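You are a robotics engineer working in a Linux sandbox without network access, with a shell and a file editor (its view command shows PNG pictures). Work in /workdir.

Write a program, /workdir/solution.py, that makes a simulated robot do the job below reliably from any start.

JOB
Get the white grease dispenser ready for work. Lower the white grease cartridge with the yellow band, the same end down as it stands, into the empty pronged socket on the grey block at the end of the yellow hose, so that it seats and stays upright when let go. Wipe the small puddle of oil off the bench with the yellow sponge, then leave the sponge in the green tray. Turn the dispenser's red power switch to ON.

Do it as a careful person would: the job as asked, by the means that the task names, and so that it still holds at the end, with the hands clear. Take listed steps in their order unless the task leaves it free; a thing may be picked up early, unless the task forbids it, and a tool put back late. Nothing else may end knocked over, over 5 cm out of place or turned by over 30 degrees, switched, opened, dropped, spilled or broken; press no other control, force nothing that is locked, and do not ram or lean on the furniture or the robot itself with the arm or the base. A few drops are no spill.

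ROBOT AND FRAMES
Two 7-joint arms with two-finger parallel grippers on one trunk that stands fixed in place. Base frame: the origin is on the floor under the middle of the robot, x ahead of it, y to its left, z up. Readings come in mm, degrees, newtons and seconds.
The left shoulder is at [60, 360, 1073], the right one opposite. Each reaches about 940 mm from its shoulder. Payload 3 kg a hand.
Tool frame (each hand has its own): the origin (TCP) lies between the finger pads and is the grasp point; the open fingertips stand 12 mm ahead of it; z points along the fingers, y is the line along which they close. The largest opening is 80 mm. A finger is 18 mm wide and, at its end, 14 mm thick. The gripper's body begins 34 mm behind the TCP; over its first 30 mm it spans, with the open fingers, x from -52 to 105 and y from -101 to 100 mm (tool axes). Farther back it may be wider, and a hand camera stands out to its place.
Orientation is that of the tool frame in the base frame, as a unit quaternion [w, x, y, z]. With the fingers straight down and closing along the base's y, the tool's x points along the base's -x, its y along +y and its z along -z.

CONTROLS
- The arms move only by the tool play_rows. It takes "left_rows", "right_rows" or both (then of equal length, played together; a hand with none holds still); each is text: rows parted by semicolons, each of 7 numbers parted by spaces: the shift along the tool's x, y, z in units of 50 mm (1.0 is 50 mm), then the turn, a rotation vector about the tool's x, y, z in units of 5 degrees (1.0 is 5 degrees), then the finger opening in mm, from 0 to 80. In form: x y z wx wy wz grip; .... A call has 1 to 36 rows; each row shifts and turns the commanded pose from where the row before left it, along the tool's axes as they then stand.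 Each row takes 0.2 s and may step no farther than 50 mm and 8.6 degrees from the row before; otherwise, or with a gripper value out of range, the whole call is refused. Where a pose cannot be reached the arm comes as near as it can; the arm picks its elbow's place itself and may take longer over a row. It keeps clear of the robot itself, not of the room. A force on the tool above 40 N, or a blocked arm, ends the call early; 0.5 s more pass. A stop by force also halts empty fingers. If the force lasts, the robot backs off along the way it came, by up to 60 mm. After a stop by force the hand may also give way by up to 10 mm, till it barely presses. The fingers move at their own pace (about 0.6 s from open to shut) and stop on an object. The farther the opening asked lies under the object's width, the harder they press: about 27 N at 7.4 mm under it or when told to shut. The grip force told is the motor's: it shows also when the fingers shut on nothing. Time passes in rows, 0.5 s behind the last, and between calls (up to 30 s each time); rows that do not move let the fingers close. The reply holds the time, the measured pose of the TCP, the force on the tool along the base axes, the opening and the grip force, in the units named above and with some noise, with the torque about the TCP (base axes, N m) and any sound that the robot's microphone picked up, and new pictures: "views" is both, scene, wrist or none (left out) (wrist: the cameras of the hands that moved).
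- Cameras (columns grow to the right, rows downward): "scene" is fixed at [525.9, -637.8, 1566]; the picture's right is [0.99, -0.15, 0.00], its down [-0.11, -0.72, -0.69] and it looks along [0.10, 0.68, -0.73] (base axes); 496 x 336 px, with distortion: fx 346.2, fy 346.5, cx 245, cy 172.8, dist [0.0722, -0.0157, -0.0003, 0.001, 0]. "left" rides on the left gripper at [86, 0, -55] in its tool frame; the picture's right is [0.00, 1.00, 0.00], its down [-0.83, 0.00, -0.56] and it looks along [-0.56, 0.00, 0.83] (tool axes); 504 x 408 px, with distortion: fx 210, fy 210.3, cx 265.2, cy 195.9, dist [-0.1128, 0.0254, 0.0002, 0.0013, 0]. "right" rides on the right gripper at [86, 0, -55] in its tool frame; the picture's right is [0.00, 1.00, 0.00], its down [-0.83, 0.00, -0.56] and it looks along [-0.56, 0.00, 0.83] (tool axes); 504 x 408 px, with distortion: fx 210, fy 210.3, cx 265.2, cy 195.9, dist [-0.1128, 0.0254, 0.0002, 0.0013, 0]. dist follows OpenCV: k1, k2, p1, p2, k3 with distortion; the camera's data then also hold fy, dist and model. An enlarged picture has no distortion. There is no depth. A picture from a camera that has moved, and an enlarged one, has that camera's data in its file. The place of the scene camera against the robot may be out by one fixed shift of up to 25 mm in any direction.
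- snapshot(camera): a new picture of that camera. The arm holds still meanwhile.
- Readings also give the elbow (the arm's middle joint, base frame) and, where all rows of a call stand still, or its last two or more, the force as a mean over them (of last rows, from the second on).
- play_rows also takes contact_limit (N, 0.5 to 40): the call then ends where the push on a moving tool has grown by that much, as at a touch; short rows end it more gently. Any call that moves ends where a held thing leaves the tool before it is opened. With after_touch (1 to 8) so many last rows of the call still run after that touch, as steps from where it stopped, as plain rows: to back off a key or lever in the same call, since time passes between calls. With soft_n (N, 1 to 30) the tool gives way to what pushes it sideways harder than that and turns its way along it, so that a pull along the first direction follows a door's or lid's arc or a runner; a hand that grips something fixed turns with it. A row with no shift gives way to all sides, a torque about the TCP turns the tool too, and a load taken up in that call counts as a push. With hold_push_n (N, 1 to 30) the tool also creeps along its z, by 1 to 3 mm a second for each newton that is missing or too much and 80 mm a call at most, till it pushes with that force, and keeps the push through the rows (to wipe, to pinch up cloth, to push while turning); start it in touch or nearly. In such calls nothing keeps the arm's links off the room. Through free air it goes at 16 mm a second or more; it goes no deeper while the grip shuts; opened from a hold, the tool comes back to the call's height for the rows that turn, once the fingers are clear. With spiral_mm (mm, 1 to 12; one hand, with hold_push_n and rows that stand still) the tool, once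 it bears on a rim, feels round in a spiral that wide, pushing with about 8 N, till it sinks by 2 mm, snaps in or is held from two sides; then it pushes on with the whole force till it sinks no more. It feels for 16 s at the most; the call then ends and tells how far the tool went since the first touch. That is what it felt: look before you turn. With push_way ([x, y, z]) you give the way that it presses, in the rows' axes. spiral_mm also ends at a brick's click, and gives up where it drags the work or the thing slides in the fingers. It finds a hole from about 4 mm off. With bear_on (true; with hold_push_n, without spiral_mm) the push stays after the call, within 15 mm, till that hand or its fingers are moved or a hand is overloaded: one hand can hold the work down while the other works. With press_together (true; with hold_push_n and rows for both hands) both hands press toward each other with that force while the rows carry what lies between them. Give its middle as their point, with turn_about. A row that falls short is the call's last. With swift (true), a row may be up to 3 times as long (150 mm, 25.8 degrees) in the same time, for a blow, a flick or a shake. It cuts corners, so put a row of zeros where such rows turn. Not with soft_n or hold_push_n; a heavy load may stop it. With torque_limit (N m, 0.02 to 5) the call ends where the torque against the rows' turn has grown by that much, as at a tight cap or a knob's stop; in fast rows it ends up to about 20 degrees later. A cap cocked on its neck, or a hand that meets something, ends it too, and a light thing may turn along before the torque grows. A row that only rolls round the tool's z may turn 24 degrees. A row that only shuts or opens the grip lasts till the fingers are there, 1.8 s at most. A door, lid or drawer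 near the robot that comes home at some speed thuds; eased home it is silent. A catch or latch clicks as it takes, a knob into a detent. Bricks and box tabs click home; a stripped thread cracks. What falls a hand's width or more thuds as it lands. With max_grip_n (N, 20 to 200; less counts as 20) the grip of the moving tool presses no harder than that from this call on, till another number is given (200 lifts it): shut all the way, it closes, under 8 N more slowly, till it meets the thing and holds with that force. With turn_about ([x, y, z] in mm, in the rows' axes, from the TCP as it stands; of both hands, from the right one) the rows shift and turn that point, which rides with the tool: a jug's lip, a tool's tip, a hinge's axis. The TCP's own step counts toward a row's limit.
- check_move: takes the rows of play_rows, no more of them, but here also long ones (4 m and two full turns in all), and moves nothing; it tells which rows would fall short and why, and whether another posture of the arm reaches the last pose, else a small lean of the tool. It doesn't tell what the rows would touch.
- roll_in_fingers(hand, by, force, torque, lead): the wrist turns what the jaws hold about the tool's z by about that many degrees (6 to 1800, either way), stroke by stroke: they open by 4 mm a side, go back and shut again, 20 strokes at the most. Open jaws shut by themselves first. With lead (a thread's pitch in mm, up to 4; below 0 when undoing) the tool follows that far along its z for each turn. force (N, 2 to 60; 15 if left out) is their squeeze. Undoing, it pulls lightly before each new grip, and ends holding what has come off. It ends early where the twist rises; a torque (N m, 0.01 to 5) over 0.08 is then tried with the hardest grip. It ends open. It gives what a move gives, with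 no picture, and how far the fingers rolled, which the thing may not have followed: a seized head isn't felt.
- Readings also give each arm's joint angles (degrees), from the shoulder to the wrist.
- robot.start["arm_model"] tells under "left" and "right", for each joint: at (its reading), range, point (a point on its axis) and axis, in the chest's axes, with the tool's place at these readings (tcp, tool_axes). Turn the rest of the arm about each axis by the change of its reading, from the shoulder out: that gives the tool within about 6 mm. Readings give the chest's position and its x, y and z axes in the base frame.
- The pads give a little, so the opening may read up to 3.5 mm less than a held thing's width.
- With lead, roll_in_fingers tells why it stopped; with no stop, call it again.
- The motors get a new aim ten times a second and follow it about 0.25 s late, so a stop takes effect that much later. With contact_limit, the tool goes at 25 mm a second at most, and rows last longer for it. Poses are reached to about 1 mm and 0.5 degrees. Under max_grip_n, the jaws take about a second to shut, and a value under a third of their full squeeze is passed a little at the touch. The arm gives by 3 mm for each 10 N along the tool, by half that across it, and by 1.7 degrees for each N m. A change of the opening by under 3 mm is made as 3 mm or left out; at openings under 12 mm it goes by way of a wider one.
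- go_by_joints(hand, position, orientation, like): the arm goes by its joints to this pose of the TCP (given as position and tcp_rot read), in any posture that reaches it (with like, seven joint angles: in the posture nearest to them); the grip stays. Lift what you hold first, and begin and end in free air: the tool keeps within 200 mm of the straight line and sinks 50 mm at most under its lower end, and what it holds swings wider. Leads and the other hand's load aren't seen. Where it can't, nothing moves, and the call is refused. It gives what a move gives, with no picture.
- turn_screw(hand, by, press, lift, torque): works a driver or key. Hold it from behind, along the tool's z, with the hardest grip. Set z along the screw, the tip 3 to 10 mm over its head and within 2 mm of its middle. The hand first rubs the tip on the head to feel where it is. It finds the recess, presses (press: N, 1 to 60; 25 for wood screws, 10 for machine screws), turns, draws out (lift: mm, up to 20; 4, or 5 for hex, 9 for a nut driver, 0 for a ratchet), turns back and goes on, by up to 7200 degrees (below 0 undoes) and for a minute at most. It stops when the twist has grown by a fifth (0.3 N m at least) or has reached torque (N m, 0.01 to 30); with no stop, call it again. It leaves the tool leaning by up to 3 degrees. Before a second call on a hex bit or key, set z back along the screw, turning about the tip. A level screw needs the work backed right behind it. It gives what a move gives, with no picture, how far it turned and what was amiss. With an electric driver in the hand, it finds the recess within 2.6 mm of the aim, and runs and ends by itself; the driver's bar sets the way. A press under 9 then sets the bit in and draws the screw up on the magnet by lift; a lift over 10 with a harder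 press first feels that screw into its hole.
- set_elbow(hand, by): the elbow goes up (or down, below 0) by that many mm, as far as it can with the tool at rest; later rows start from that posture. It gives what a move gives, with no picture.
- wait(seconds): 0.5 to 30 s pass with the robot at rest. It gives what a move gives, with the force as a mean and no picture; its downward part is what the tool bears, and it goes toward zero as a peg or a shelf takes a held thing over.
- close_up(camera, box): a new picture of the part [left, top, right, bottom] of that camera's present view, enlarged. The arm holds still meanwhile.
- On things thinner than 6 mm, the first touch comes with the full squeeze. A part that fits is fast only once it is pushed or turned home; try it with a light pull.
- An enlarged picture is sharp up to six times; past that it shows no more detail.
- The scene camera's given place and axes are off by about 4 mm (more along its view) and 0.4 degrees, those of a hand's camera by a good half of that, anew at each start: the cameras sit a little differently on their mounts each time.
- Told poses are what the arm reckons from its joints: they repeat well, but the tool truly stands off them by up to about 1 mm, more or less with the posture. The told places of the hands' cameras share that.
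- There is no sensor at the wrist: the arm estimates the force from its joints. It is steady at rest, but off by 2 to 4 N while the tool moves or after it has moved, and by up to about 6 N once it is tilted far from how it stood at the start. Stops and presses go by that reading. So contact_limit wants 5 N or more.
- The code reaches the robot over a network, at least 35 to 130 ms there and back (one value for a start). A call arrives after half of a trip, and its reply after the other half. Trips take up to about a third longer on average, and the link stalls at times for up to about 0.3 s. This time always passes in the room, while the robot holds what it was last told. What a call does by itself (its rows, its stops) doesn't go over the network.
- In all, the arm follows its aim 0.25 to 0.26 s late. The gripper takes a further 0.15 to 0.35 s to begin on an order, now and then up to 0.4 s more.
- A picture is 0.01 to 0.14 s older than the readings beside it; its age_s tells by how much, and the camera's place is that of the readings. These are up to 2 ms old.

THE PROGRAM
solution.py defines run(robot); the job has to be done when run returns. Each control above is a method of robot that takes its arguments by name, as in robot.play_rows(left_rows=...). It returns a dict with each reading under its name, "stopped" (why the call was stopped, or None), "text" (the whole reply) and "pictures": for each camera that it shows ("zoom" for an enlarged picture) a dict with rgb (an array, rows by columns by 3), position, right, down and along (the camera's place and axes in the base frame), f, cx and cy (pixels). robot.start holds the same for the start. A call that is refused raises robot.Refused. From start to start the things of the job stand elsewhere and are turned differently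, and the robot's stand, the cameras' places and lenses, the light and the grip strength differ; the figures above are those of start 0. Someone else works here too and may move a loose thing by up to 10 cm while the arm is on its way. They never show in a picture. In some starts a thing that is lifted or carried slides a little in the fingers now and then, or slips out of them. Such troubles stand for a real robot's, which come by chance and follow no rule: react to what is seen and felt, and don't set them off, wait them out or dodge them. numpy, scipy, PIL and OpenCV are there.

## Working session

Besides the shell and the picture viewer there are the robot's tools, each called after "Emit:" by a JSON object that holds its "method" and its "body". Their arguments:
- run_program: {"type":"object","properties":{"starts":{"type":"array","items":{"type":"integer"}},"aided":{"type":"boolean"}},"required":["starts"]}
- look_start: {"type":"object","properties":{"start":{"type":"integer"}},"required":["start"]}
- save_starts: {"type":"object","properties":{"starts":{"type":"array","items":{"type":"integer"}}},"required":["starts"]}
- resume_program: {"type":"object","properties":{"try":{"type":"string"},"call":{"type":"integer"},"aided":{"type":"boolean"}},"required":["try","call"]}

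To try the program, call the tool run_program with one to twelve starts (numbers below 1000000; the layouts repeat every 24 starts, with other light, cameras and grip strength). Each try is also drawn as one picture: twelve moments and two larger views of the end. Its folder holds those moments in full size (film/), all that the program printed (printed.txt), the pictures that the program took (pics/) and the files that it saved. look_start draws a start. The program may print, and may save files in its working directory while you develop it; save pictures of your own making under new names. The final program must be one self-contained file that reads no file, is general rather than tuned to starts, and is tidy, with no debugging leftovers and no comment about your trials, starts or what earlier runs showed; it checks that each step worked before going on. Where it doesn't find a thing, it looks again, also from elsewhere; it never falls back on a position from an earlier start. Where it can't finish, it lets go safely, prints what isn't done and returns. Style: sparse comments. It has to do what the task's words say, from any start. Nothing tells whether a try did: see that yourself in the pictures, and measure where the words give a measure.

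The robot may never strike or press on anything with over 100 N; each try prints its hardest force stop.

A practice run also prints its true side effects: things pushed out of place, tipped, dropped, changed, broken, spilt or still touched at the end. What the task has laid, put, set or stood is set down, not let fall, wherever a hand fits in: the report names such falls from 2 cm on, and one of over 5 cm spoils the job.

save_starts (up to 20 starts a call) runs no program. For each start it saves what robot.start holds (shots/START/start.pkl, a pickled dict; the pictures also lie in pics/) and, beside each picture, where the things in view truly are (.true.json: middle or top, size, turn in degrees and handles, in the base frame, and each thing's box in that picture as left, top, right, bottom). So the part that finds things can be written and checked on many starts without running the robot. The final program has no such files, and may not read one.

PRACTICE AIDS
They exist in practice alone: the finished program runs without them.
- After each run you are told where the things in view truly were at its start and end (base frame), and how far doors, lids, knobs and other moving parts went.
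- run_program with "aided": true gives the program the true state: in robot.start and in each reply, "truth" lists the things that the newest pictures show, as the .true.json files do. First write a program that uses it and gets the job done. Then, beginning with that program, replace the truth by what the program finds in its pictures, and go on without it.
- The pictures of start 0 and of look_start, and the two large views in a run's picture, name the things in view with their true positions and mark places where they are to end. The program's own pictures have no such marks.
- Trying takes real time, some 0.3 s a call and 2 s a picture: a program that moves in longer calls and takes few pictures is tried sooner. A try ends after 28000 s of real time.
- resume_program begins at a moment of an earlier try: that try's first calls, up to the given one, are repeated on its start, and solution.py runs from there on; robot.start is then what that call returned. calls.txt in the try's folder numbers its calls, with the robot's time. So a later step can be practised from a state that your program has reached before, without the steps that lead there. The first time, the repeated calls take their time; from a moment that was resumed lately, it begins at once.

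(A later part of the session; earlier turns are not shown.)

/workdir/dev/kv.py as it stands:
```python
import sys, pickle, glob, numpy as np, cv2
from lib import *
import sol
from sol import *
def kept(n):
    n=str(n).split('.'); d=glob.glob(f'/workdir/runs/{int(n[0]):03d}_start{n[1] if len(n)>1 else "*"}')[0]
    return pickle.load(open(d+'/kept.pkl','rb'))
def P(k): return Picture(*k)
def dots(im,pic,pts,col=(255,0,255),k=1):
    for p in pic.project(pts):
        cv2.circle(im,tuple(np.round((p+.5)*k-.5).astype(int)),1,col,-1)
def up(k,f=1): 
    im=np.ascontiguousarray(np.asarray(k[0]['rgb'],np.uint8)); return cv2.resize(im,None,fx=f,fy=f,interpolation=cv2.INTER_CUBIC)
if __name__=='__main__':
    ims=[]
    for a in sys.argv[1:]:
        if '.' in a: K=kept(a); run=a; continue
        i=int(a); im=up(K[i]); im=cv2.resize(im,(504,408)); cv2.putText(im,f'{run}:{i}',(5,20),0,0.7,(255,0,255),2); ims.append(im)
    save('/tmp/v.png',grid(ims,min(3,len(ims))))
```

View /tmp/v.png

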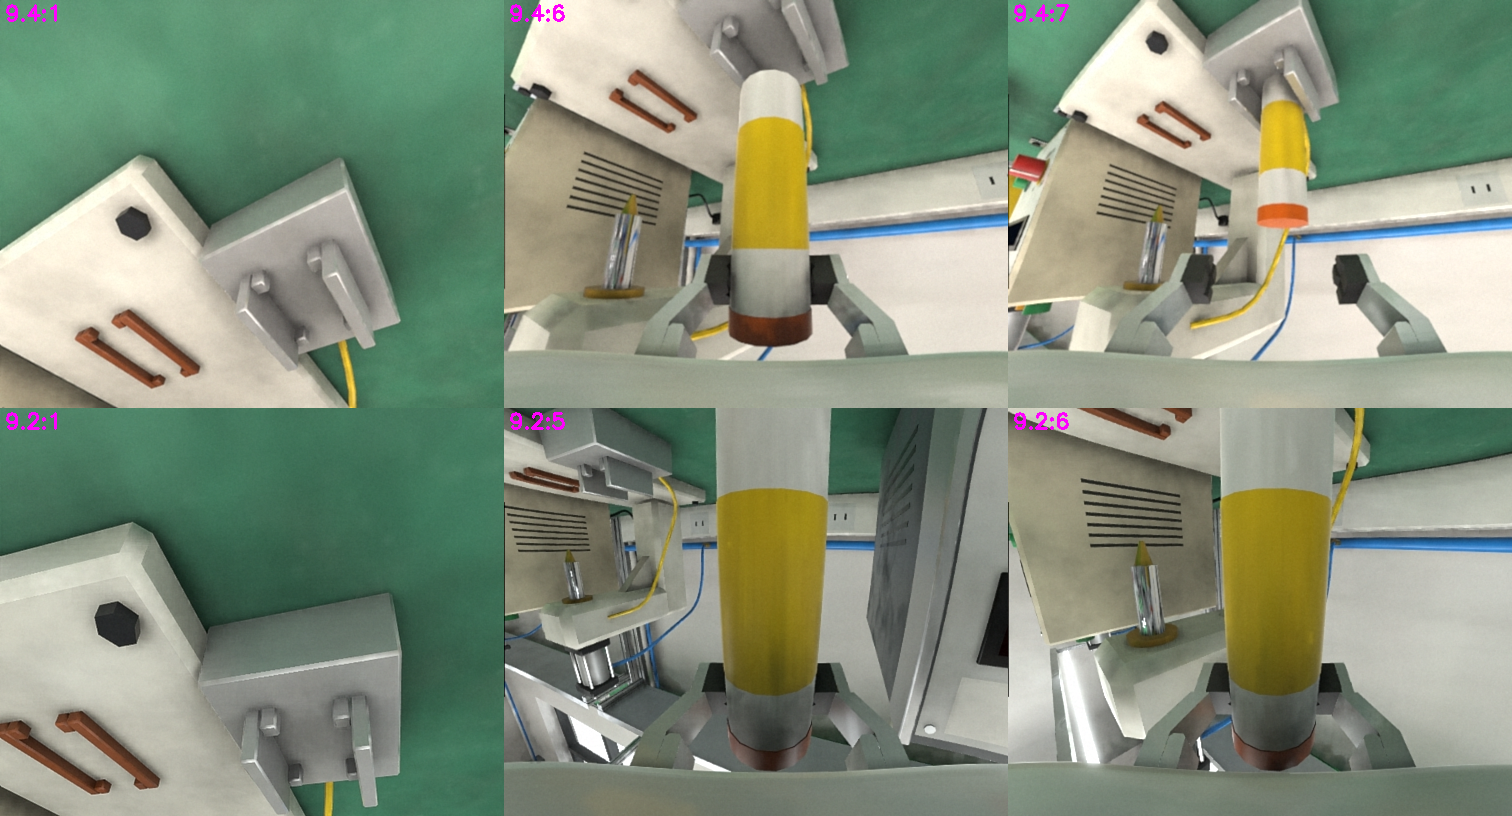

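```bash
cd /workdir/dev; grep -n -A48 "oil left" ../runs/009_start1/log.txt | cut -c1-130 | sed -e 's/ \+/ /g'; for s in 1 2 3 4 5 6 7 8; do grep -E "^(found (sp|tr)|oil \[)" ../runs/009_start$s/log.txt | cut -c1-75| sed -e 's/ \+/ /g' | tr '\n' ';'; echo; done
```

```text
61:oil left None 1.0
62-left play 17 {} at [ 634. 297.6 1060.9] err [-0.9 0.07 -1.06] w 14.4 F [-0.9, 0.0, -0.4] t 79.2 
63- pic 14
64-left play 3 {} at [ 658.4 349.7 1061.8] err [ 0.01 -0.5 -0.16] w 14.4 F [-0.3, -0.9, -0.8] t 80.6 
65- pic 15
66-left play 3 {} at [ 636.4 297. 1061.7] err [ 0.98 -0.13 -0.26] w 14.4 F [0.3, -0.1, 0.2] t 82.0 
67- pic 16
68-left play 24 {} at [ 296. 682.3 1130.7] err [-0.27 -0.21 2.65] w 14.4 F [0.8, -0.7, -0.5] t 87.6 
69-left play 1 {} at [ 296. 682.4 1127.7] err [-0.27 -0.11 -0.35] w 14.4 F [0.0, -1.1, 1.0] t 88.3 
70- pic 17
71-left play 18 {} at [ 519.4 362.2 1128.5] err [-0.52 -0.9 0.45] w 14.4 F [0.2, 0.4, -0.6] t 92.8 
72- pic 18
73-left play 28 {} at [ 101.8 789.7 1128.9] err [0.74 2.07 0.85] w 14.4 F [-0.7, -1.6, -0.6] t 99.2 
74- pic 19
75-left play 15 {} at [ 421.4 810.1 1126.4] err [ 0.63 -1.87 -1.65] w 14.4 F [-1.4, -0.3, 0.6] t 102.9 
76-left play 1 {} at [ 421.3 811.9 1128.1] err [ 0.53 -0.07 0.05] w 14.4 F [0.3, -2.1, 0.1] t 103.7 
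77- pic 20
78-left play 14 {} at [ 462. 525.3 1125.9] err [ 0.29 0.3 -2.15] w 14.4 F [-0.6, 0.0, -0.8] t 107.2 
79- pic 21
80-left play 14 {} at [ 634.2 294.5 1062.1] err [-0.56 0.01 0.14] w 14.4 F [-1.0, -0.2, -0.1] t 110.8 
81- pic 22
82-left play 5 {} at [ 670.6 218.5 1128.5] err [-0.11 -0.23 0.45] w 14.4 F [-1.1, 0.9, 0.1] t 112.5 
83- pic 23
84-left play 5 {} at [ 635. 295.8 1061.2] err [ 0.32 0.31 -0.76] w 14.4 F [-1.1, -0.6, -1.0] t 114.4 
85- pic 24
86->>> stow_sponge: the tray is nowhere to be seen
87-left fingers 60 60.4
88-left play 1 {} at [ 608.5 301. 1051.1] err [0.02 0.6 0.27] w 60.4 F [-0.9, -1.0, -0.5] t 116.6 
89- pic 25
90-found tray [650.24 295.25 820. ] [-221.13 -365.71 820. ] 163.21 [0. 0. 1.]
91- pic 26
92-yellow in tray 6340.3 [83.4 60.51]
93-left play 10 {} at [672.3 380.3 963.2] err [ 0.05 -0.41 0.19] w 60.4 F [0.1, -1.2, 1.3] t 119.5 
94- pic 27
95- pic 28
96-knob (array([699.83, 406.95, 906.16]), np.float64(-45.27031620409215))
97-left fingers 48.0 48.6
98-stroke 33 4.01 50.0
99-left play 17 {} at [677.2 399.1 939.5] err [-0.92 0.07 0.29] w 48.6 F [-1.3, -1.0, 1.2] t 125.0 
100-left play 10 {'contact_limit': 10} at [706.4 412. 906.1] err [ 0.93 -0.62 -0.06] w 48.6 F [-1.2, -1.4, 1.3] t 127.5 
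101-left fingers 0 30.8
102-left play 15 {} at [705.3 413.4 905.3] err [-0.17 0.78 -0.86] w 30.8 F [-5.6, 0.1, 1.7] t 132.3 
103-left fingers 48.0 47.9
104-left play 5 {} at [693.2 384.7 939.7] err [ 1.42 -1.55 1.24] w 47.9 F [-1.0, -2.4, -0.1] t 135.4 
105-left play 3 {} at [671.9 380.1 963. ] err [-0.35 -0.61 -0.01] w 47.9 F [-0.5, -2.3, 0.3] t 136.6 
106- pic 29
107- pic 30
108-knob (array([699.72, 407.06, 907.4 ]), np.float64(-12.74616123029139))
109-stroke 33 4.01 50.0
oil [-211. -44. 820.] [-159. 26. 820.];found tray [651.27 295.75 820. ] [-220.05 -366.09 820. ] 163.45 [0. 0. 1;found sponge [312.61 635.09 835. ] [-218.64 113.33 835. ] 144.78 [0. 0.;found tray [650.24 295.25 820. ] [-221.13 -365.71 820. ] 163.21 [0. 0. 1;
oil [-211. -44. 820.] [-161. 28. 820.];found tray [ 734.5 -213.27 820. ] [-205.95 -279.06 820. ] 58.59 [0. 0.;found sponge [718.54 180.17 835. ] [-219.2 114.49 835. ] 100.09 [0. 0.;found sponge [699.81 3.43 835. ] [-239.15 -62.13 835. ] 149.92 [0. 0.;found tray [ 735.29 -213.91 820. ] [-205.17 -279.7 820. ] 58.18 [0. 0.;
oil [-211. -44. 820.] [-161. 26. 820.];found tray [ 665.72 -378.72 820. ] [-227.62 -397.69 820. ] 69.98 [0. 0.;found sponge [672.6 132.48 835. ] [-219.78 113.5 835. ] 99.87 [0. 0. ;found sponge [ 654.95 -100.66 835. ] [-237.87 -119.61 835. ] 151.12 [0.;found tray [ 666.48 -378.14 820. ] [-226.86 -397.12 820. ] 70.08 [0. 0.;
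oil [-209. -42. 820.] [-161. 28. 820.];found tray [ 668.99 -248.05 820. ] [-221.19 -362.66 820. ] 86.12 [0. 0.;found sponge [669.82 229.75 835. ] [-218.95 115.14 835. ] 99.56 [0. 0. ;found sponge [649.19 -4.51 835. ] [-240.28 -119.06 835. ] 151.64 [0. 0.;found tray [ 669.97 -248.08 820. ] [-220.21 -362.69 820. ] 85.77 [0. 0.;
oil [-213. -42. 820.] [-163. 28. 820.];found tray [ 694.17 -270.32 820. ] [-198.03 -333.62 820. ] 1.64 [0. 0. ;found sponge [669.17 177.9 835. ] [-219.94 114.77 835. ] 99.81 [0. 0. ;found sponge [653.58 -59.8 835. ] [-237.17 -122.82 835. ] 149.15 [0. 0.;found tray [ 694.84 -270.97 820. ] [-197.37 -334.27 820. ] -178.44 [0. ;
oil [-213. -44. 820.] [-163. 26. 820.];found tray [ 638.27 -234.52 820. ] [-255.86 -250.72 820. ] 85.64 [0. 0.;found sponge [672.85 130.4 835. ] [-220.87 114.17 835. ] 100.11 [0. 0.;found sponge [654.71 17.57 835. ] [-239.13 1.35 835. ] 149.31 [0. 0.;found tray [ 637.99 -234.07 820. ] [-256.14 -250.26 820. ] 85.75 [0. 0.;
oil [-213. -42. 820.] [-161. 30. 820.];found tray [660.27 -61.35 820. ] [-230.39 -173.43 820. ] 22.71 [0. 0. 1.;found sponge [669.88 228.79 835. ] [-219.92 116.68 835. ] 99.75 [0. 0. ;found tray [659.76 -62.39 820. ] [-230.9 -174.47 820. ] 22.43 [0. 0. 1.;
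oil [-211. -46. 820.] [-159. 26. 820.];found tray [ 679.45 -117.74 820. ] [-208.08 -183.3 820. ] 176.17 [0. 0;found sponge [668.11 177.85 835. ] [-218.43 112.33 835. ] 99.69 [0. 0. ;found tray [ 672.51 -117.9 820. ] [-215.02 -183.43 820. ] 175.89 [0. 0;
```

```bash
cd /workdir/dev; python3 kv.py 9.1 13 14 15 25 9.8 13 14
```

```text
(no output)
```

View /tmp/v.png

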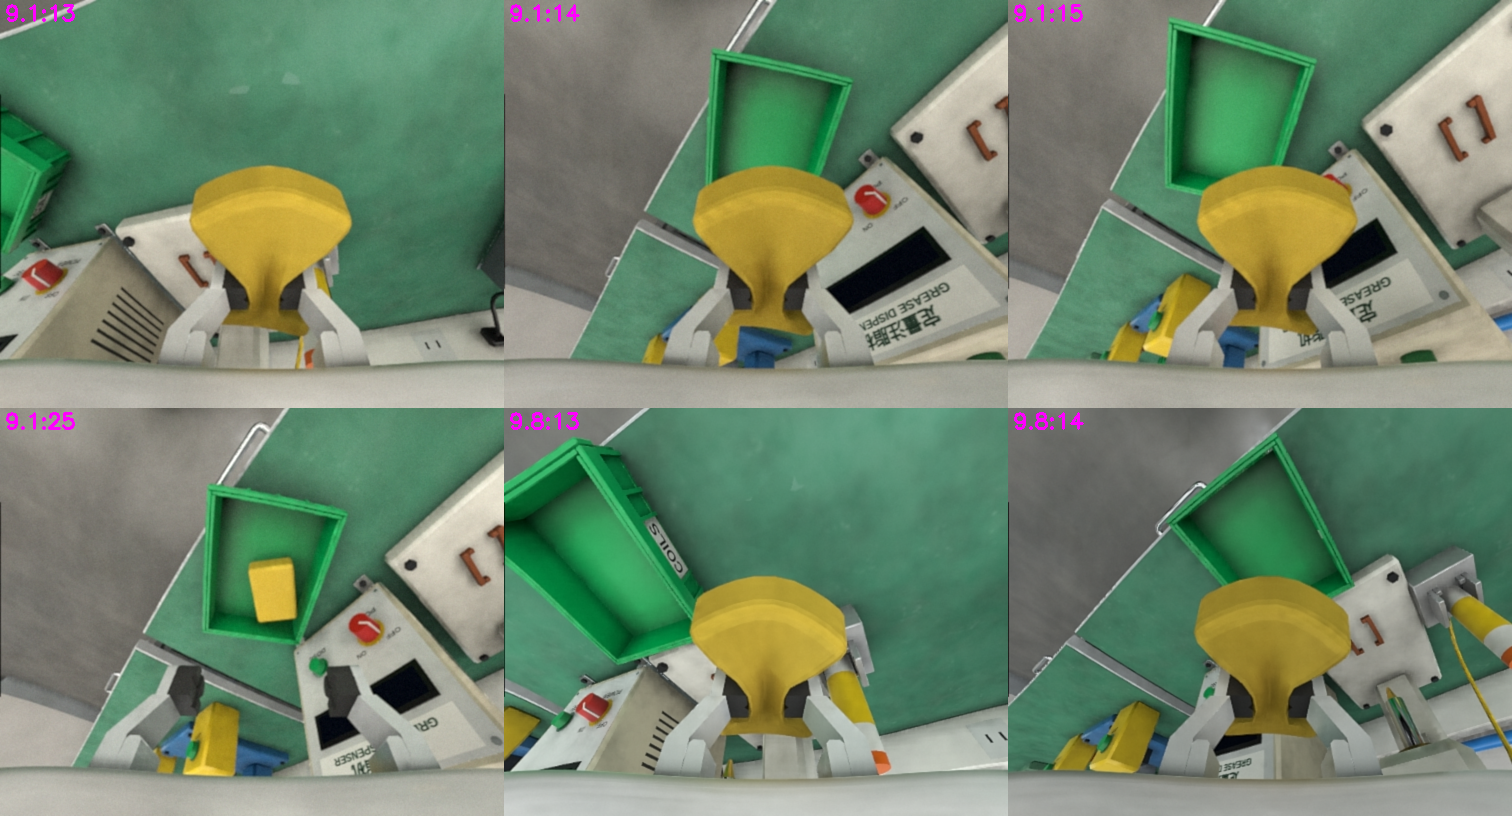

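Emit:
{"method": "run_program", "body": {"starts": [9,10,11,12,13,14,15,16,17,18,20,21]}}

```text
start 9: the program ran to its end; ended at 176 s after 105 calls; force stops 0; side effects: none; picture: runs/010_start9/film.png
truly, at the start (base frame, mm): grease cartridge middle [864.0, 262.0, 882.0], turned -179.0 degrees; cartridge socket top [890.0, 65.0, 860.0], turned -90.0 degrees; sponge middle [670.0, 180.0, 835.0]; parts tray middle [674.0, -246.0, 845.0], turned 46.0 degrees; grease dispenser power switch middle [795.0, -256.0, 905.0], turned to 0.0 degrees (shut 0.0, open 90.0); grease dispenser grease nozzle middle [890.0, -80.0, 1025.0], slid to -0.0 (shut 0.0, open 77.0); grease dispenser dose button middle [801.0, -344.0, 905.0], slid to -0.0 (shut 0.0, open 2.0); solder pot power switch middle [795.0, 470.0, 905.0], turned to 0.0 degrees (shut 0.0, open 90.0)
truly, at the end (base frame, mm): grease cartridge middle [886.0, 68.0, 922.0], turned 140.0 degrees; cartridge socket top [890.0, 65.0, 860.0], turned -90.0 degrees; sponge middle [677.0, -247.0, 840.0]; parts tray middle [674.0, -246.0, 845.0], turned 46.0 degrees; grease dispenser power switch middle [795.0, -256.0, 905.0], turned to 90.0 degrees (shut 0.0, open 90.0)
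truly, parts that move: grease dispenser power switch turns from 0 (shut) to 90 (open) degrees: 0 at the start, 0 to 90 on the way, 90 at the end; grease dispenser grease nozzle slides from 0 (shut) to 77 (open) mm: -0 at the start, -0 to -0 on the way, -0 at the end; grease dispenser dose button slides from 0 (shut) to 2 (open) mm: -0 at the start, -0 to -0 on the way, -0 at the end; solder pot power switch turns from 0 (shut) to 90 (open) degrees: 0 at the start, 0 to 0 on the way, 0 at the end; coil bench right drawer slides from 0 (shut) to 336 (open) mm: 0 at the start, 0 to 0 on the way, 0 at the end
Done.

start 10: the program ran to its end; ended at 167 s after 106 calls; force stops 0; side effects: none; picture: runs/010_start10/film.png
truly, at the start (base frame, mm): grease cartridge middle [773.0, 388.0, 882.0], turned -125.0 degrees; cartridge socket top [890.0, 115.0, 860.0], turned -90.0 degrees; sponge middle [670.0, 230.0, 835.0]; parts tray middle [655.0, -286.0, 845.0], turned 14.0 degrees; grease dispenser power switch middle [795.0, -206.0, 905.0], turned to 0.0 degrees (shut 0.0, open 90.0); solder pot power switch middle [795.0, 520.0, 905.0], turned to 0.0 degrees (shut 0.0, open 90.0); grease dispenser dose button middle [801.0, -294.0, 905.0], slid to -0.0 (shut 0.0, open 2.0); grease dispenser grease nozzle middle [890.0, -30.0, 1025.0], slid to -0.0 (shut 0.0, open 77.0)
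truly, at the end (base frame, mm): grease cartridge middle [888.0, 116.0, 922.0], turned -166.0 degrees; cartridge socket top [890.0, 115.0, 860.0], turned -90.0 degrees; sponge middle [657.0, -288.0, 840.0]; parts tray middle [655.0, -286.0, 845.0], turned 14.0 degrees; grease dispenser power switch middle [795.0, -206.0, 905.0], turned to 90.0 degrees (shut 0.0, open 90.0)
truly, parts that move: grease dispenser power switch turns from 0 (shut) to 90 (open) degrees: 0 at the start, 0 to 90 on the way, 90 at the end; solder pot power switch turns from 0 (shut) to 90 (open) degrees: 0 at the start, 0 to 0 on the way, 0 at the end; grease dispenser dose button slides from 0 (shut) to 2 (open) mm: -0 at the start, -0 to -0 on the way, -0 at the end; grease dispenser grease nozzle slides from 0 (shut) to 77 (open) mm: -0 at the start, -0 to -0 on the way, -0 at the end; coil bench right drawer slides from 0 (shut) to 336 (open) mm: 0 at the start, 0 to 0 on the way, 0 at the end; staking press left button slides from 0 (shut) to 2 (open) mm: -0 at the start, -0 to -0 on the way, -0 at the end
Done.

start 11: the program ran to its end; ended at 174 s after 108 calls; force stops 0; side effects: none; picture: runs/010_start11/film.png
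truly, at the start (base frame, mm): grease cartridge middle [738.0, 247.0, 882.0], turned 42.0 degrees; cartridge socket top [890.0, 65.0, 860.0], turned -90.0 degrees; sponge middle [670.0, 180.0, 835.0]; parts tray middle [685.0, -228.0, 845.0], turned -105.0 degrees; grease dispenser power switch middle [795.0, -256.0, 905.0], turned to 0.0 degrees (shut 0.0, open 90.0); solder pot power switch middle [795.0, 470.0, 905.0], turned to 0.0 degrees (shut 0.0, open 90.0); grease dispenser dose button middle [801.0, -344.0, 905.0], slid to -0.0 (shut 0.0, open 2.0); grease dispenser grease nozzle middle [890.0, -80.0, 1025.0], slid to -0.0 (shut 0.0, open 77.0)
truly, at the end (base frame, mm): grease cartridge middle [888.0, 68.0, 922.0], turned 22.0 degrees; cartridge socket top [890.0, 65.0, 860.0], turned -90.0 degrees; sponge middle [694.0, -256.0, 840.0]; parts tray middle [685.0, -228.0, 845.0], turned -105.0 degrees; grease dispenser power switch middle [795.0, -256.0, 905.0], turned to 90.0 degrees (shut 0.0, open 90.0)
truly, parts that move: grease dispenser power switch turns from 0 (shut) to 90 (open) degrees: 0 at the start, 0 to 90 on the way, 90 at the end; solder pot power switch turns from 0 (shut) to 90 (open) degrees: 0 at the start, 0 to 0 on the way, 0 at the end; grease dispenser dose button slides from 0 (shut) to 2 (open) mm: -0 at the start, -0 to -0 on the way, -0 at the end; grease dispenser grease nozzle slides from 0 (shut) to 77 (open) mm: -0 at the start, -0 to -0 on the way, -0 at the end; coil bench right drawer slides from 0 (shut) to 336 (open) mm: 0 at the start, 0 to 0 on the way, 0 at the end
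Done.

start 12: the program ran to its end; ended at 170 s after 110 calls; force stops 0; side effects: none; picture: runs/010_start12/film.png
truly, at the start (base frame, mm): grease cartridge middle [732.0, 168.0, 882.0], turned -89.0 degrees; cartridge socket top [890.0, 65.0, 860.0], turned -90.0 degrees; sponge middle [670.0, 180.0, 835.0]; parts tray middle [689.0, -321.0, 845.0], turned -9.0 degrees; grease dispenser power switch middle [795.0, -256.0, 905.0], turned to 0.0 degrees (shut 0.0, open 90.0); grease dispenser dose button middle [801.0, -344.0, 905.0], slid to -0.0 (shut 0.0, open 2.0); grease dispenser grease nozzle middle [890.0, -80.0, 1025.0], slid to -0.0 (shut 0.0, open 77.0); solder pot power switch middle [795.0, 470.0, 905.0], turned to 0.0 degrees (shut 0.0, open 90.0)
truly, at the end (base frame, mm): grease cartridge middle [886.0, 66.0, 922.0], turned -107.0 degrees; cartridge socket top [890.0, 65.0, 860.0], turned -90.0 degrees; sponge middle [691.0, -321.0, 840.0]; parts tray middle [689.0, -321.0, 845.0], turned -9.0 degrees; grease dispenser power switch middle [795.0, -256.0, 905.0], turned to 90.0 degrees (shut 0.0, open 90.0)
truly, parts that move: grease dispenser power switch turns from 0 (shut) to 90 (open) degrees: 0 at the start, 0 to 90 on the way, 90 at the end; grease dispenser dose button slides from 0 (shut) to 2 (open) mm: -0 at the start, -0 to -0 on the way, -0 at the end; grease dispenser grease nozzle slides from 0 (shut) to 77 (open) mm: -0 at the start, -0 to -0 on the way, -0 at the end; solder pot power switch turns from 0 (shut) to 90 (open) degrees: 0 at the start, 0 to 0 on the way, 0 at the end; coil bench right drawer slides from 0 (shut) to 336 (open) mm: 0 at the start, 0 to 0 on the way, 0 at the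 end; staking press left button slides from 0 (shut) to 2 (open) mm: -0 at the start, -0 to -0 on the way, -0 at the end
Done.

start 13: the program ran to its end; ended at 204 s after 132 calls; force stops 0; side effects: none; picture: runs/010_start13/film.png
truly, at the start (base frame, mm): grease cartridge middle [780.0, 181.0, 882.0], turned -157.0 degrees; cartridge socket top [840.0, 15.0, 860.0], turned -90.0 degrees; sponge middle [620.0, 130.0, 835.0]; parts tray middle [596.0, -271.0, 845.0], turned -174.0 degrees; grease dispenser power switch middle [745.0, -306.0, 905.0], turned to 0.0 degrees (shut 0.0, open 90.0); grease dispenser dose button middle [751.0, -394.0, 905.0], slid to -0.0 (shut 0.0, open 2.0); solder pot power switch middle [745.0, 420.0, 905.0], turned to 0.0 degrees (shut 0.0, open 90.0); grease dispenser grease nozzle middle [840.0, -130.0, 1025.0], slid to -0.0 (shut 0.0, open 77.0)
truly, at the end (base frame, mm): grease cartridge middle [838.0, 14.0, 922.0], turned -175.0 degrees; cartridge socket top [840.0, 15.0, 860.0], turned -90.0 degrees; sponge middle [556.0, -271.0, 840.0]; parts tray middle [596.0, -271.0, 845.0], turned -174.0 degrees; grease dispenser power switch middle [745.0, -306.0, 905.0], turned to 90.0 degrees (shut 0.0, open 90.0); grease dispenser dose button middle [751.0, -394.0, 905.0], slid to -0.0 (shut 0.0, open 2.0)
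truly, parts that move: grease dispenser power switch turns from 0 (shut) to 90 (open) degrees: 0 at the start, 0 to 90 on the way, 90 at the end; grease dispenser dose button slides from 0 (shut) to 2 (open) mm: -0 at the start, -0 to -0 on the way, -0 at the end; solder pot power switch turns from 0 (shut) to 90 (open) degrees: 0 at the start, 0 to 0 on the way, 0 at the end; grease dispenser grease nozzle slides from 0 (shut) to 77 (open) mm: -0 at the start, -0 to -0 on the way, -0 at the end; coil bench right drawer slides from 0 (shut) to 336 (open) mm: 0 at the start, 0 to 0 on the way, 0 at the end; staking press left button slides from 0 (shut) to 2 (open) mm: -0 at the start, -0 to -0 on the way, -0 at the end
seat_cartridge: the cartridge slipped out of the fingers
stow_sponge: the tray is nowhere to be seen
Done.

start 14: the program ran to its end; ended at 292 s after 207 calls; force stops 0; side effects: flux sponge on the floor; picture: runs/010_start14/film.png
truly, at the start (base frame, mm): grease cartridge middle [375.0, 785.0, 882.0], turned -49.0 degrees; cartridge socket top [583.0, 605.0, 860.0], turned -45.0 degrees; sponge middle [347.0, 530.0, 835.0]; parts tray middle [624.0, 255.0, 845.0], turned 87.0 degrees; grease dispenser power switch middle [743.0, 310.0, 905.0], turned to 0.0 degrees (shut 0.0, open 90.0); grease dispenser grease nozzle middle [686.0, 502.0, 1025.0], slid to -0.0 (shut 0.0, open 77.0)
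truly, at the end (base frame, mm): grease cartridge middle [579.0, 605.0, 922.0], turned -169.0 degrees; cartridge socket top [583.0, 605.0, 860.0], turned -45.0 degrees; sponge middle [495.0, 61.0, 30.0]; parts tray middle [624.0, 255.0, 845.0], turned 87.0 degrees; grease dispenser power switch middle [743.0, 310.0, 905.0], turned to 0.0 degrees (shut 0.0, open 90.0); grease dispenser grease nozzle middle [686.0, 502.0, 1025.0], slid to -0.0 (shut 0.0, open 77.0)
truly, parts that move: grease dispenser power switch turns from 0 (shut) to 90 (open) degrees: 0 at the start, 0 to 0 on the way, 0 at the end; grease dispenser grease nozzle slides from 0 (shut) to 77 (open) mm: -0 at the start, -0 to -0 on the way, -0 at the end; solder pot power switch turns from 0 (shut) to 90 (open) degrees: 0 at the start, 0 to 0 on the way, 0 at the end; coil bench right drawer slides from 0 (shut) to 336 (open) mm: 0 at the start, 0 to 0 on the way, 0 at the end; grease dispenser dose button slides from 0 (shut) to 2 (open) mm: -0 at the start, -0 to -0 on the way, -0 at the end; staking press left button slides from 0 (shut) to 2 (open) mm: -0 at the start, -0 to -0 on the way, -0 at the end
wipe_oil: the tray is nowhere to be seen
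stow_sponge: the tray is nowhere to be seen
stow_sponge: the tray is nowhere to be seen
stow_sponge: the sponge is nowhere to be seen
stow_sponge: the tray is nowhere to be seen
stow_sponge: the tray is nowhere to be seen
stow_sponge: the tray is nowhere to be seen
Not done: leaving the sponge in the tray, switching the power on

start 15: the program ran to its end; ended at 309 s after 187 calls; force stops 0; side effects: flux sponge on the floor; picture: runs/010_start15/film.png
truly, at the start (base frame, mm): grease cartridge middle [737.0, 282.0, 882.0], turned -106.0 degrees; cartridge socket top [890.0, 65.0, 860.0], turned -90.0 degrees; sponge middle [670.0, 180.0, 835.0]; parts tray middle [634.0, -157.0, 845.0], turned 90.0 degrees; grease dispenser power switch middle [795.0, -256.0, 905.0], turned to 0.0 degrees (shut 0.0, open 90.0); grease dispenser grease nozzle middle [890.0, -80.0, 1025.0], slid to -0.0 (shut 0.0, open 77.0); grease dispenser dose button middle [801.0, -344.0, 905.0], slid to -0.0 (shut 0.0, open 2.0)
truly, at the end (base frame, mm): grease cartridge middle [888.0, 68.0, 922.0], turned -127.0 degrees; cartridge socket top [890.0, 65.0, 860.0], turned -90.0 degrees; sponge middle [341.0, -188.0, 15.0]; parts tray middle [634.0, -157.0, 845.0], turned 90.0 degrees; grease dispenser power switch middle [795.0, -256.0, 905.0], turned to 0.0 degrees (shut 0.0, open 90.0)
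truly, parts that move: grease dispenser power switch turns from 0 (shut) to 90 (open) degrees: 0 at the start, 0 to 0 on the way, 0 at the end; grease dispenser grease nozzle slides from 0 (shut) to 77 (open) mm: -0 at the start, -0 to -0 on the way, -0 at the end; grease dispenser dose button slides from 0 (shut) to 2 (open) mm: -0 at the start, -0 to -0 on the way, -0 at the end; coil bench right drawer slides from 0 (shut) to 336 (open) mm: 0 at the start, 0 to 0 on the way, 0 at the end; solder pot power switch turns from 0 (shut) to 90 (open) degrees: 0 at the start, 0 to 0 on the way, 0 at the end; staking press left button slides from 0 (shut) to 2 (open) mm: -0 at the start, -0 to -0 on the way, -0 at the end
stow_sponge: the tray is nowhere to be seen
stow_sponge: the sponge is nowhere to be seen
stow_sponge: the sponge is nowhere to be seen
stow_sponge: the sponge is nowhere to be seen
stow_sponge: the sponge is nowhere to be seen
stow_sponge: the sponge is nowhere to be seen
Not done: leaving the sponge in the tray, switching the power on

start 16: the program ran to its end; ended at 250 s after 161 calls; force stops 0; side effects: none; picture: runs/010_start16/film.png
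truly, at the start (base frame, mm): grease cartridge middle [913.0, 270.0, 882.0], turned -5.0 degrees; cartridge socket top [940.0, 115.0, 860.0], turned -90.0 degrees; sponge middle [720.0, 230.0, 835.0]; parts tray middle [753.0, -268.0, 845.0], turned -81.0 degrees; grease dispenser power switch middle [845.0, -206.0, 905.0], turned to 0.0 degrees (shut 0.0, open 90.0); grease dispenser dose button middle [851.0, -294.0, 905.0], slid to -0.0 (shut 0.0, open 2.0); solder pot power switch middle [845.0, 520.0, 905.0], turned to 0.0 degrees (shut 0.0, open 90.0); coil bench right drawer middle [759.0, -170.0, 721.0], slid to 0.0 (shut 0.0, open 336.0); grease dispenser grease nozzle middle [940.0, -30.0, 1025.0], slid to -0.0 (shut 0.0, open 77.0)
truly, at the end (base frame, mm): grease cartridge middle [941.0, 117.0, 922.0], turned -15.0 degrees; cartridge socket top [940.0, 115.0, 860.0], turned -90.0 degrees; sponge middle [755.0, -266.0, 855.0]; parts tray middle [753.0, -268.0, 845.0], turned -81.0 degrees; grease dispenser power switch middle [845.0, -206.0, 905.0], turned to 89.9 degrees (shut 0.0, open 90.0)
truly, parts that move: grease dispenser power switch turns from 0 (shut) to 90 (open) degrees: 0 at the start, 0 to 90 on the way, 89.9 at the end; grease dispenser dose button slides from 0 (shut) to 2 (open) mm: -0 at the start, -0 to -0 on the way, -0 at the end; solder pot power switch turns from 0 (shut) to 90 (open) degrees: 0 at the start, 0 to 0 on the way, 0 at the end; coil bench right drawer slides from 0 (shut) to 336 (open) mm: 0 at the start, 0 to 0 on the way, 0 at the end; grease dispenser grease nozzle slides from 0 (shut) to 77 (open) mm: -0 at the start, -0 to -0 on the way, -0 at the end; staking press left button slides from 0 (shut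) to 2 (open) mm: -0 at the start, -0 to -0 on the way, -0 at the end
stow_sponge: the fingers closed to 7 mm, which is not the sponge
stow_sponge: the fingers closed to 7 mm, which is not the sponge
stow_sponge: the fingers closed to 7 mm, which is not the sponge
stow_sponge: the fingers closed to 7 mm, which is not the sponge
stow_sponge: the sponge does not go down
Done.

start 17: the program ran to its end; ended at 176 s after 107 calls; force stops 0; side effects: none; picture: runs/010_start17/film.png
truly, at the start (base frame, mm): grease cartridge middle [716.0, 277.0, 882.0], turned 25.0 degrees; cartridge socket top [890.0, 65.0, 860.0], turned -90.0 degrees; sponge middle [670.0, 180.0, 835.0]; parts tray middle [681.0, -204.0, 845.0], turned 35.0 degrees; grease dispenser power switch middle [795.0, -256.0, 905.0], turned to 0.0 degrees (shut 0.0, open 90.0); grease dispenser dose button middle [801.0, -344.0, 905.0], slid to -0.0 (shut 0.0, open 2.0); grease dispenser grease nozzle middle [890.0, -80.0, 1025.0], slid to -0.0 (shut 0.0, open 77.0); solder pot power switch middle [795.0, 470.0, 905.0], turned to 0.0 degrees (shut 0.0, open 90.0); coil bench right drawer middle [709.0, -220.0, 721.0], slid to 0.0 (shut 0.0, open 336.0)
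truly, at the end (base frame, mm): grease cartridge middle [888.0, 68.0, 922.0], turned 5.0 degrees; cartridge socket top [890.0, 65.0, 860.0], turned -90.0 degrees; sponge middle [686.0, -209.0, 840.0]; parts tray middle [681.0, -204.0, 845.0], turned 35.0 degrees; grease dispenser power switch middle [795.0, -256.0, 905.0], turned to 89.7 degrees (shut 0.0, open 90.0)
truly, parts that move: grease dispenser power switch turns from 0 (shut) to 90 (open) degrees: 0 at the start, 0 to 89.7 on the way, 89.7 at the end; grease dispenser dose button slides from 0 (shut) to 2 (open) mm: -0 at the start, -0 to -0 on the way, -0 at the end; grease dispenser grease nozzle slides from 0 (shut) to 77 (open) mm: -0 at the start, -0 to -0 on the way, -0 at the end; solder pot power switch turns from 0 (shut) to 90 (open) degrees: 0 at the start, 0 to 0 on the way, 0 at the end; coil bench right drawer slides from 0 (shut) to 336 (open) mm: 0 at the start, 0 to 0 on the way, 0 at the end; staking press left button slides from 0 (shut) to 2 (open) mm: -0 at the start, -0 to -0 on the way, -0 at the end
Done.

start 18: the program ran to its end; ended at 151 s after 90 calls; force stops 0; side effects: none; picture: runs/010_start18/film.png
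truly, at the start (base frame, mm): grease cartridge middle [758.0, 367.0, 882.0], turned -122.0 degrees; cartridge socket top [890.0, 115.0, 860.0], turned -90.0 degrees; sponge middle [670.0, 230.0, 835.0]; parts tray middle [666.0, -154.0, 845.0], turned 119.0 degrees; grease dispenser power switch middle [795.0, -206.0, 905.0], turned to 0.0 degrees (shut 0.0, open 90.0); solder pot power switch middle [795.0, 520.0, 905.0], turned to 0.0 degrees (shut 0.0, open 90.0); grease dispenser dose button middle [801.0, -294.0, 905.0], slid to -0.0 (shut 0.0, open 2.0); grease dispenser grease nozzle middle [890.0, -30.0, 1025.0], slid to -0.0 (shut 0.0, open 77.0)
truly, at the end (base frame, mm): grease cartridge middle [889.0, 114.0, 923.0], turned -152.0 degrees; cartridge socket top [890.0, 115.0, 860.0], turned -90.0 degrees; sponge middle [669.0, -152.0, 840.0]; parts tray middle [666.0, -154.0, 845.0], turned 119.0 degrees; grease dispenser power switch middle [795.0, -206.0, 905.0], turned to 90.0 degrees (shut 0.0, open 90.0)
truly, parts that move: grease dispenser power switch turns from 0 (shut) to 90 (open) degrees: 0 at the start, 0 to 90 on the way, 90 at the end; solder pot power switch turns from 0 (shut) to 90 (open) degrees: 0 at the start, 0 to 0 on the way, 0 at the end; grease dispenser dose button slides from 0 (shut) to 2 (open) mm: -0 at the start, -0 to -0 on the way, -0 at the end; grease dispenser grease nozzle slides from 0 (shut) to 77 (open) mm: -0 at the start, -0 to -0 on the way, -0 at the end; coil bench right drawer slides from 0 (shut) to 336 (open) mm: 0 at the start, 0 to 0 on the way, 0 at the end; staking press left button slides from 0 (shut) to 2 (open) mm: -0 at the start, -0 to -0 on the way, -0 at the end
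Done.

start 20: the program ran to its end; ended at 172 s after 107 calls; force stops 0; side effects: none; picture: runs/010_start20/film.png
truly, at the start (base frame, mm): grease cartridge middle [776.0, 401.0, 882.0], turned 106.0 degrees; cartridge socket top [890.0, 115.0, 860.0], turned -90.0 degrees; sponge middle [670.0, 230.0, 835.0]; parts tray middle [695.0, -246.0, 845.0], turned 118.0 degrees; grease dispenser power switch middle [795.0, -206.0, 905.0], turned to 0.0 degrees (shut 0.0, open 90.0); grease dispenser dose button middle [801.0, -294.0, 905.0], slid to -0.0 (shut 0.0, open 2.0); grease dispenser grease nozzle middle [890.0, -30.0, 1025.0], slid to -0.0 (shut 0.0, open 77.0); coil bench right drawer middle [709.0, -170.0, 721.0], slid to 0.0 (shut 0.0, open 336.0); staking press left button middle [781.0, -650.0, 925.0], slid to -0.0 (shut 0.0, open 2.0)
truly, at the end (base frame, mm): grease cartridge middle [884.0, 116.0, 922.0], turned 69.0 degrees; cartridge socket top [890.0, 115.0, 860.0], turned -90.0 degrees; sponge middle [695.0, -247.0, 840.0]; parts tray middle [695.0, -246.0, 845.0], turned 118.0 degrees; grease dispenser power switch middle [795.0, -206.0, 905.0], turned to 90.0 degrees (shut 0.0, open 90.0)
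truly, parts that move: grease dispenser power switch turns from 0 (shut) to 90 (open) degrees: 0 at the start, 0 to 90 on the way, 90 at the end; grease dispenser dose button slides from 0 (shut) to 2 (open) mm: -0 at the start, -0 to -0 on the way, -0 at the end; grease dispenser grease nozzle slides from 0 (shut) to 77 (open) mm: -0 at the start, -0 to -0 on the way, -0 at the end; coil bench right drawer slides from 0 (shut) to 336 (open) mm: 0 at the start, 0 to 0 on the way, 0 at the end; staking press left button slides from 0 (shut) to 2 (open) mm: -0 at the start, -0 to -0 on the way, -0 at the end; solder pot power switch turns from 0 (shut) to 90 (open) degrees: 0 at the start, 0 to 0 on the way, 0 at the end
Done.

start 21: the program ran to its end; ended at 319 s after 202 calls; force stops 0; side effects: flux sponge on the floor; picture: runs/010_start21/film.png
truly, at the start (base frame, mm): grease cartridge middle [935.0, 377.0, 882.0], turned 153.0 degrees; cartridge socket top [890.0, 115.0, 860.0], turned -90.0 degrees; sponge middle [670.0, 230.0, 835.0]; parts tray middle [656.0, -100.0, 845.0], turned -8.0 degrees; grease dispenser power switch middle [795.0, -206.0, 905.0], turned to 0.0 degrees (shut 0.0, open 90.0); solder pot power switch middle [795.0, 520.0, 905.0], turned to 0.0 degrees (shut 0.0, open 90.0); grease dispenser dose button middle [801.0, -294.0, 905.0], slid to -0.0 (shut 0.0, open 2.0); grease dispenser grease nozzle middle [890.0, -30.0, 1025.0], slid to -0.0 (shut 0.0, open 77.0)
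truly, at the end (base frame, mm): grease cartridge middle [887.0, 114.0, 922.0], turned 77.0 degrees; cartridge socket top [890.0, 115.0, 860.0], turned -90.0 degrees; sponge middle [339.0, -293.0, 15.0]; parts tray middle [656.0, -100.0, 845.0], turned -8.0 degrees; grease dispenser power switch middle [795.0, -206.0, 905.0], turned to 0.0 degrees (shut 0.0, open 90.0)
truly, parts that move: grease dispenser power switch turns from 0 (shut) to 90 (open) degrees: 0 at the start, 0 to 0 on the way, 0 at the end; solder pot power switch turns from 0 (shut) to 90 (open) degrees: 0 at the start, 0 to 0 on the way, 0 at the end; grease dispenser dose button slides from 0 (shut) to 2 (open) mm: -0 at the start, -0 to -0 on the way, -0 at the end; grease dispenser grease nozzle slides from 0 (shut) to 77 (open) mm: -0 at the start, -0 to -0 on the way, -0 at the end; coil bench right drawer slides from 0 (shut) to 336 (open) mm: 0 at the start, 0 to 0 on the way, 0 at the end; staking press left button slides from 0 (shut) to 2 (open) mm: -0 at the start, -0 to -0 on the way, -0 at the end
seat_cartridge: the cartridge slipped out of the fingers
stow_sponge: the tray is nowhere to be seen
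stow_sponge: the sponge is nowhere to be seen
stow_sponge: the sponge is nowhere to be seen
stow_sponge: the sponge is nowhere to be seen
stow_sponge: the sponge is nowhere to be seen
stow_sponge: the sponge is nowhere to be seen
Not done: leaving the sponge in the tray, switching the power on
```

```bash
cd /workdir/runs; f(){ cut -c1-135 | sed -e 's/ \+/ /g'; }; for s in 13 21; do echo == $s; grep -B9 -A12 "slipped" 010_start$s/log.txt | f; done; echo == 16; grep -E "fingers|>>>|found sp|touc" 010_start16/log.txt | f | head -50
```

```text
== 13
left play 4 {} at [729.5 189.9 988.1] err [0.61 1.28 0.82] w 79.9 F [-0.5, 1.6, -0.5] t 10.9 
 pic 3
closing in [778.73 180.29 820. ] [-0.8 0.6 0. ] 0.96
left play 4 {} at [752.6 184.6 956.1] err [-0.81 -0.16 -0.54] w 59.9 F [-0.2, 2.3, -1.4] t 12.6 
 pic 4
closing in [778.42 181.12 820. ] [-1.12 1.42 0. ] 0.95
left play 4 {} at [779. 181.1 926.6] err [ 0.58 -0.02 0.6 ] w 59.9 F [0.1, 2.4, -1.2] t 14.3 
left fingers 0 35.8
left play 9 {} at [ 779. 181. 1000.5] err [ 0.3 0.8 -22.9] w 0.0 F [-0.7, 2.9, -1.5] t 18.9 stopped in row 7 (left hand): the hel
>>> seat_cartridge: the cartridge slipped out of the fingers
left fingers 60 59.8
left play 4 {} at [ 683.4 204.7 1078. ] err [-0.47 0.03 0.67] w 59.8 F [2.5, 1.1, 0.4] t 22.0 
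 pic 5
found cartridge [782.37 177.08 820. ] [-54.91 164.93 820. ] 0.0 [0. 0. 1.]
plan left grasp az -10.0 pitch 50.0 drop az -30.0 [838.04 12.41 860. ]
left fingers 80 79.7
left play 4 {} at [732.8 185.7 986.5] err [ 1.07 -0.31 -0.78] w 79.7 F [0.2, 1.0, -0.8] t 25.1 
 pic 6
closing in [781.85 178.37 820. ] [-0.52 1.29 0. ] 0.98
left play 4 {} at [756.3 182.6 956.7] err [-0.23 -0.24 0.06] w 59.8 F [-0.3, 2.5, -1.2] t 26.7 
 pic 7
closing in [780.65 178.06 820. ] [-1.72 0.98 0. ] 0.95
== 21
 pic 3
closing in [935.9 376.15 820. ] [-0.09 1.19 0. ] 0.98
left play 4 {} at [913.3 348.5 945.7] err [-0.33 -1.12 -0.3 ] w 60.0 F [-1.5, -0.4, -0.6] t 17.3 
left play 1 {} at [913.3 349.8 946.8] err [-0.33 0.18 0.8 ] w 60.0 F [-1.3, -0.5, -1.3] t 18.1 
 pic 4
closing in [936.75 377.66 820. ] [0.76 2.7 0. ] 0.96
left play 4 {} at [936.7 378.1 926. ] err [-0.05 0.44 0. ] w 60.0 F [-2.4, 0.4, -2.0] t 19.6 
left fingers 0 35.7
left play 9 {} at [ 936.9 378.5 1002.2] err [ 0.4 0.5 -20.3] w 0.0 F [-3.3, 0.3, -1.4] t 23.4 stopped in row 8 (left hand): the hel
>>> seat_cartridge: the cartridge slipped out of the fingers
left fingers 60 59.8
left play 5 {} at [ 908.6 345.7 1026.7] err [-0.58 0.66 -0.15] w 59.8 F [-2.8, 2.0, -2.1] t 26.3 
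left play 9 {} at [ 843. 348.9 1077.9] err [-0.16 -1.65 0.57] w 59.8 F [1.2, -1.9, 0.3] t 28.7 
 pic 5
in socket [ 0. 0. 860.] [0. 0. 1.] -1.0
found cartridge [940.91 369.6 820. ] [ 51.32 257.57 820. ] 0.0 [0. 0. 1.]
plan left grasp az 50.0 pitch 30.0 drop az -20.0 [889.68 112.01 860. ]
left fingers 80 79.8
left play 15 {} at [897.1 316.9 965.6] err [ 0.73 0.38 -0.4 ] w 79.8 F [-1.1, 0.9, 0.5] t 34.8 
 pic 6
closing in [940.37 370.54 820. ] [-0.54 0.94 0. ] 0.98
left play 4 {} at [917.9 343.2 946.8] err [-0.2 -0.8 0.8] w 59.8 F [-0.2, -1.5, -1.0] t 36.3 
== 16
left fingers 0 35.8
left play 13 {'contact_limit': 6.0} at [945.8 114.6 966.1] err [ 0.33 -0.25 6.61] w 35.8 F [2.1, -2.0, -3.6] t 25.0 stopped in row 13 
left fingers 60 60.0
found sponge [722.31 228.09 835. ] [-220.91 111.5 835. ] 99.95 [0. 0. 1.]
left fingers 80 80.0
left fingers 0 14.8
left play 5 {'contact_limit': 5} at [702.7 78.1 843.4] err [ 0.67 -0.8 7.4 ] w 14.8 F [-2.2, 0.5, 0.6] t 62.1 stopped in row 5 (left
left play 6 {'contact_limit': 5} at [703.9 -34.1 843.9] err [ 0.53 -0.68 5.9 ] w 14.8 F [-2.1, -0.3, 0.0] t 81.9 stopped in row 6 (lef
left fingers 68 68.0
found sponge [697.29 -14.14 848. ] [-246.07 -130.72 848. ] 117.05 [0.89 0.45 0. ]
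right fingers 0 7.2
>>> stow_sponge: the fingers closed to 7 mm, which is not the sponge
right fingers 60 60.2
found sponge [696.02 -14.3 848. ] [-247.34 -130.88 848. ] 118.54 [0.88 0.48 0. ]
right fingers 80 80.0
right fingers 0 7.0
>>> stow_sponge: the fingers closed to 7 mm, which is not the sponge
right fingers 60 60.0
found sponge [697.08 -14.26 848. ] [-246.29 -130.84 848. ] 116.87 [0.89 0.45 0. ]
right fingers 80 80.0
right fingers 0 7.2
>>> stow_sponge: the fingers closed to 7 mm, which is not the sponge
right fingers 60 59.6
found sponge [696.21 -14.6 848. ] [-247.15 -131.18 848. ] 119.09 [0.87 0.49 0. ]
right fingers 80 79.6
right fingers 0 7.0
>>> stow_sponge: the fingers closed to 7 mm, which is not the sponge
right fingers 60 60.0
found sponge [696.83 -14.86 848. ] [-246.53 -131.44 848. ] 116.68 [0.89 0.45 0. ]
right fingers 80 80.0
right fingers 0 8.2
right play 6 {'contact_limit': 5} at [ 758.1 -266.6 861.3] err [ 1.58 0.18 19.3 ] w 8.2 F [0.6, -0.6, 9.5] t 192.1 stopped in row 5 (
right play 5 {'contact_limit': 5} at [ 758. -266.9 861. ] err [ 1.48 -0.12 19. ] w 8.2 F [0.3, -1.0, 10.0] t 193.5 stopped in row 4 
>>> stow_sponge: the sponge does not go down
right fingers 60 59.2
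right fingers 48.0 48.2
right fingers 0 31.2
right fingers 48.0 48.2
right fingers 0 31.0
right fingers 48.0 48.0
right fingers 0 31.0
right fingers 48.0 48.2
>>> Done.
```

```bash
cd /workdir/runs; f(){ cut -c1-100 | sed -e 's/ \+/ /g'; }; for s in 9 10 11 12 13 14 15 16 17 18 20 21; do echo "== $s" $(grep -E "^(plan)" 010_start$s/log.txt | f | cut -c1-50) "|" $(grep -E "^in hand" 010_start$s/log.txt | cut -d']' -f1 | cut -c8- | tr -s ' ') "|" $(grep "fingers 0" 010_start$s/log.txt | cut -d' ' -f4); done
```

```text
== 9 plan left grasp az 10.0 pitch 50.0 drop az -30.0 [ | [-2.57 -0.2 6.32 [-0.76 -0.46 0.22 | 35.6 15.6 16.1 30.7 30.9 30.7
== 10 plan left grasp az 10.0 pitch 50.0 drop az -30.0 [ | [-1.65 0.18 0.44 [-0.59 -0.23 0.69 | 36.9 16.3 16.0 30.8 30.8 30.4
== 11 plan left grasp az -10.0 pitch 50.0 drop az -30.0 | [-1.7 0.55 2.76 [-0.14 0.82 -0.6 | 35.8 16.3 15.9 31.0 30.9 31.1
== 12 plan left grasp az -20.0 pitch 50.0 drop az -30.0 | [-2.69 -0.07 5.64 [ 0.13 1.35 -0.11 | 35.4 14.8 15.4 31.1 31.0 30.8
== 13 plan left grasp az -10.0 pitch 50.0 drop az -30.0 plan left grasp az -10.0 pitch 50.0 drop az -30.0 | [-2.58 -0.02 2.16 [ 0.28 -0.3 0.39 | 35.8 35.6 15.5 15.7 30.8 30.4 30.2
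== 14 plan left grasp az 120.0 pitch 60.0 drop az 0.0 [5 | [-2.21 -0.64 3.9 [-0.26 -0.78 -0.35 | 35.4 22.8
== 15 plan left grasp az -10.0 pitch 50.0 drop az -30.0 | [-1.46 0.48 0.99 [0.12 0.31 0.61 | 35.8 17.4
== 16 plan left grasp az -10.0 pitch 30.0 drop az -20.0 | [ 0.71 -0.07 -2.86 [ 12.5 -4.1 -16.26 | 35.8 14.8 7.2 7.0 7.2 7.0 8.2 31.2 31.0 31.0
== 17 plan left grasp az -10.0 pitch 50.0 drop az -30.0 | [-1.97 0.14 3.02 [ 0.19 -0.26 -0.39 | 35.7 15.4 15.4 30.8 30.8 30.6
== 18 plan left grasp az 0.0 pitch 50.0 drop az -30.0 [8 | [-1.29 1.57 1.15 [-0.04 0.49 -0.88 | 35.5 17.9 31.2 31.2 30.8
== 20 plan left grasp az 10.0 pitch 50.0 drop az -30.0 [ | [-2.66 0.84 4.93 [ 0.15 0.58 -0.19 | 35.5 22.0 23.0 31.0 31.0 30.8
== 21 plan left grasp az 50.0 pitch 30.0 drop az -20.0 [ plan left grasp az 50.0 pitch 30.0 drop az -20.0 [ | [0.14 0.23 2.2 [ 0.59 0.44 -0.82 | 35.7 35.8 18.2
```

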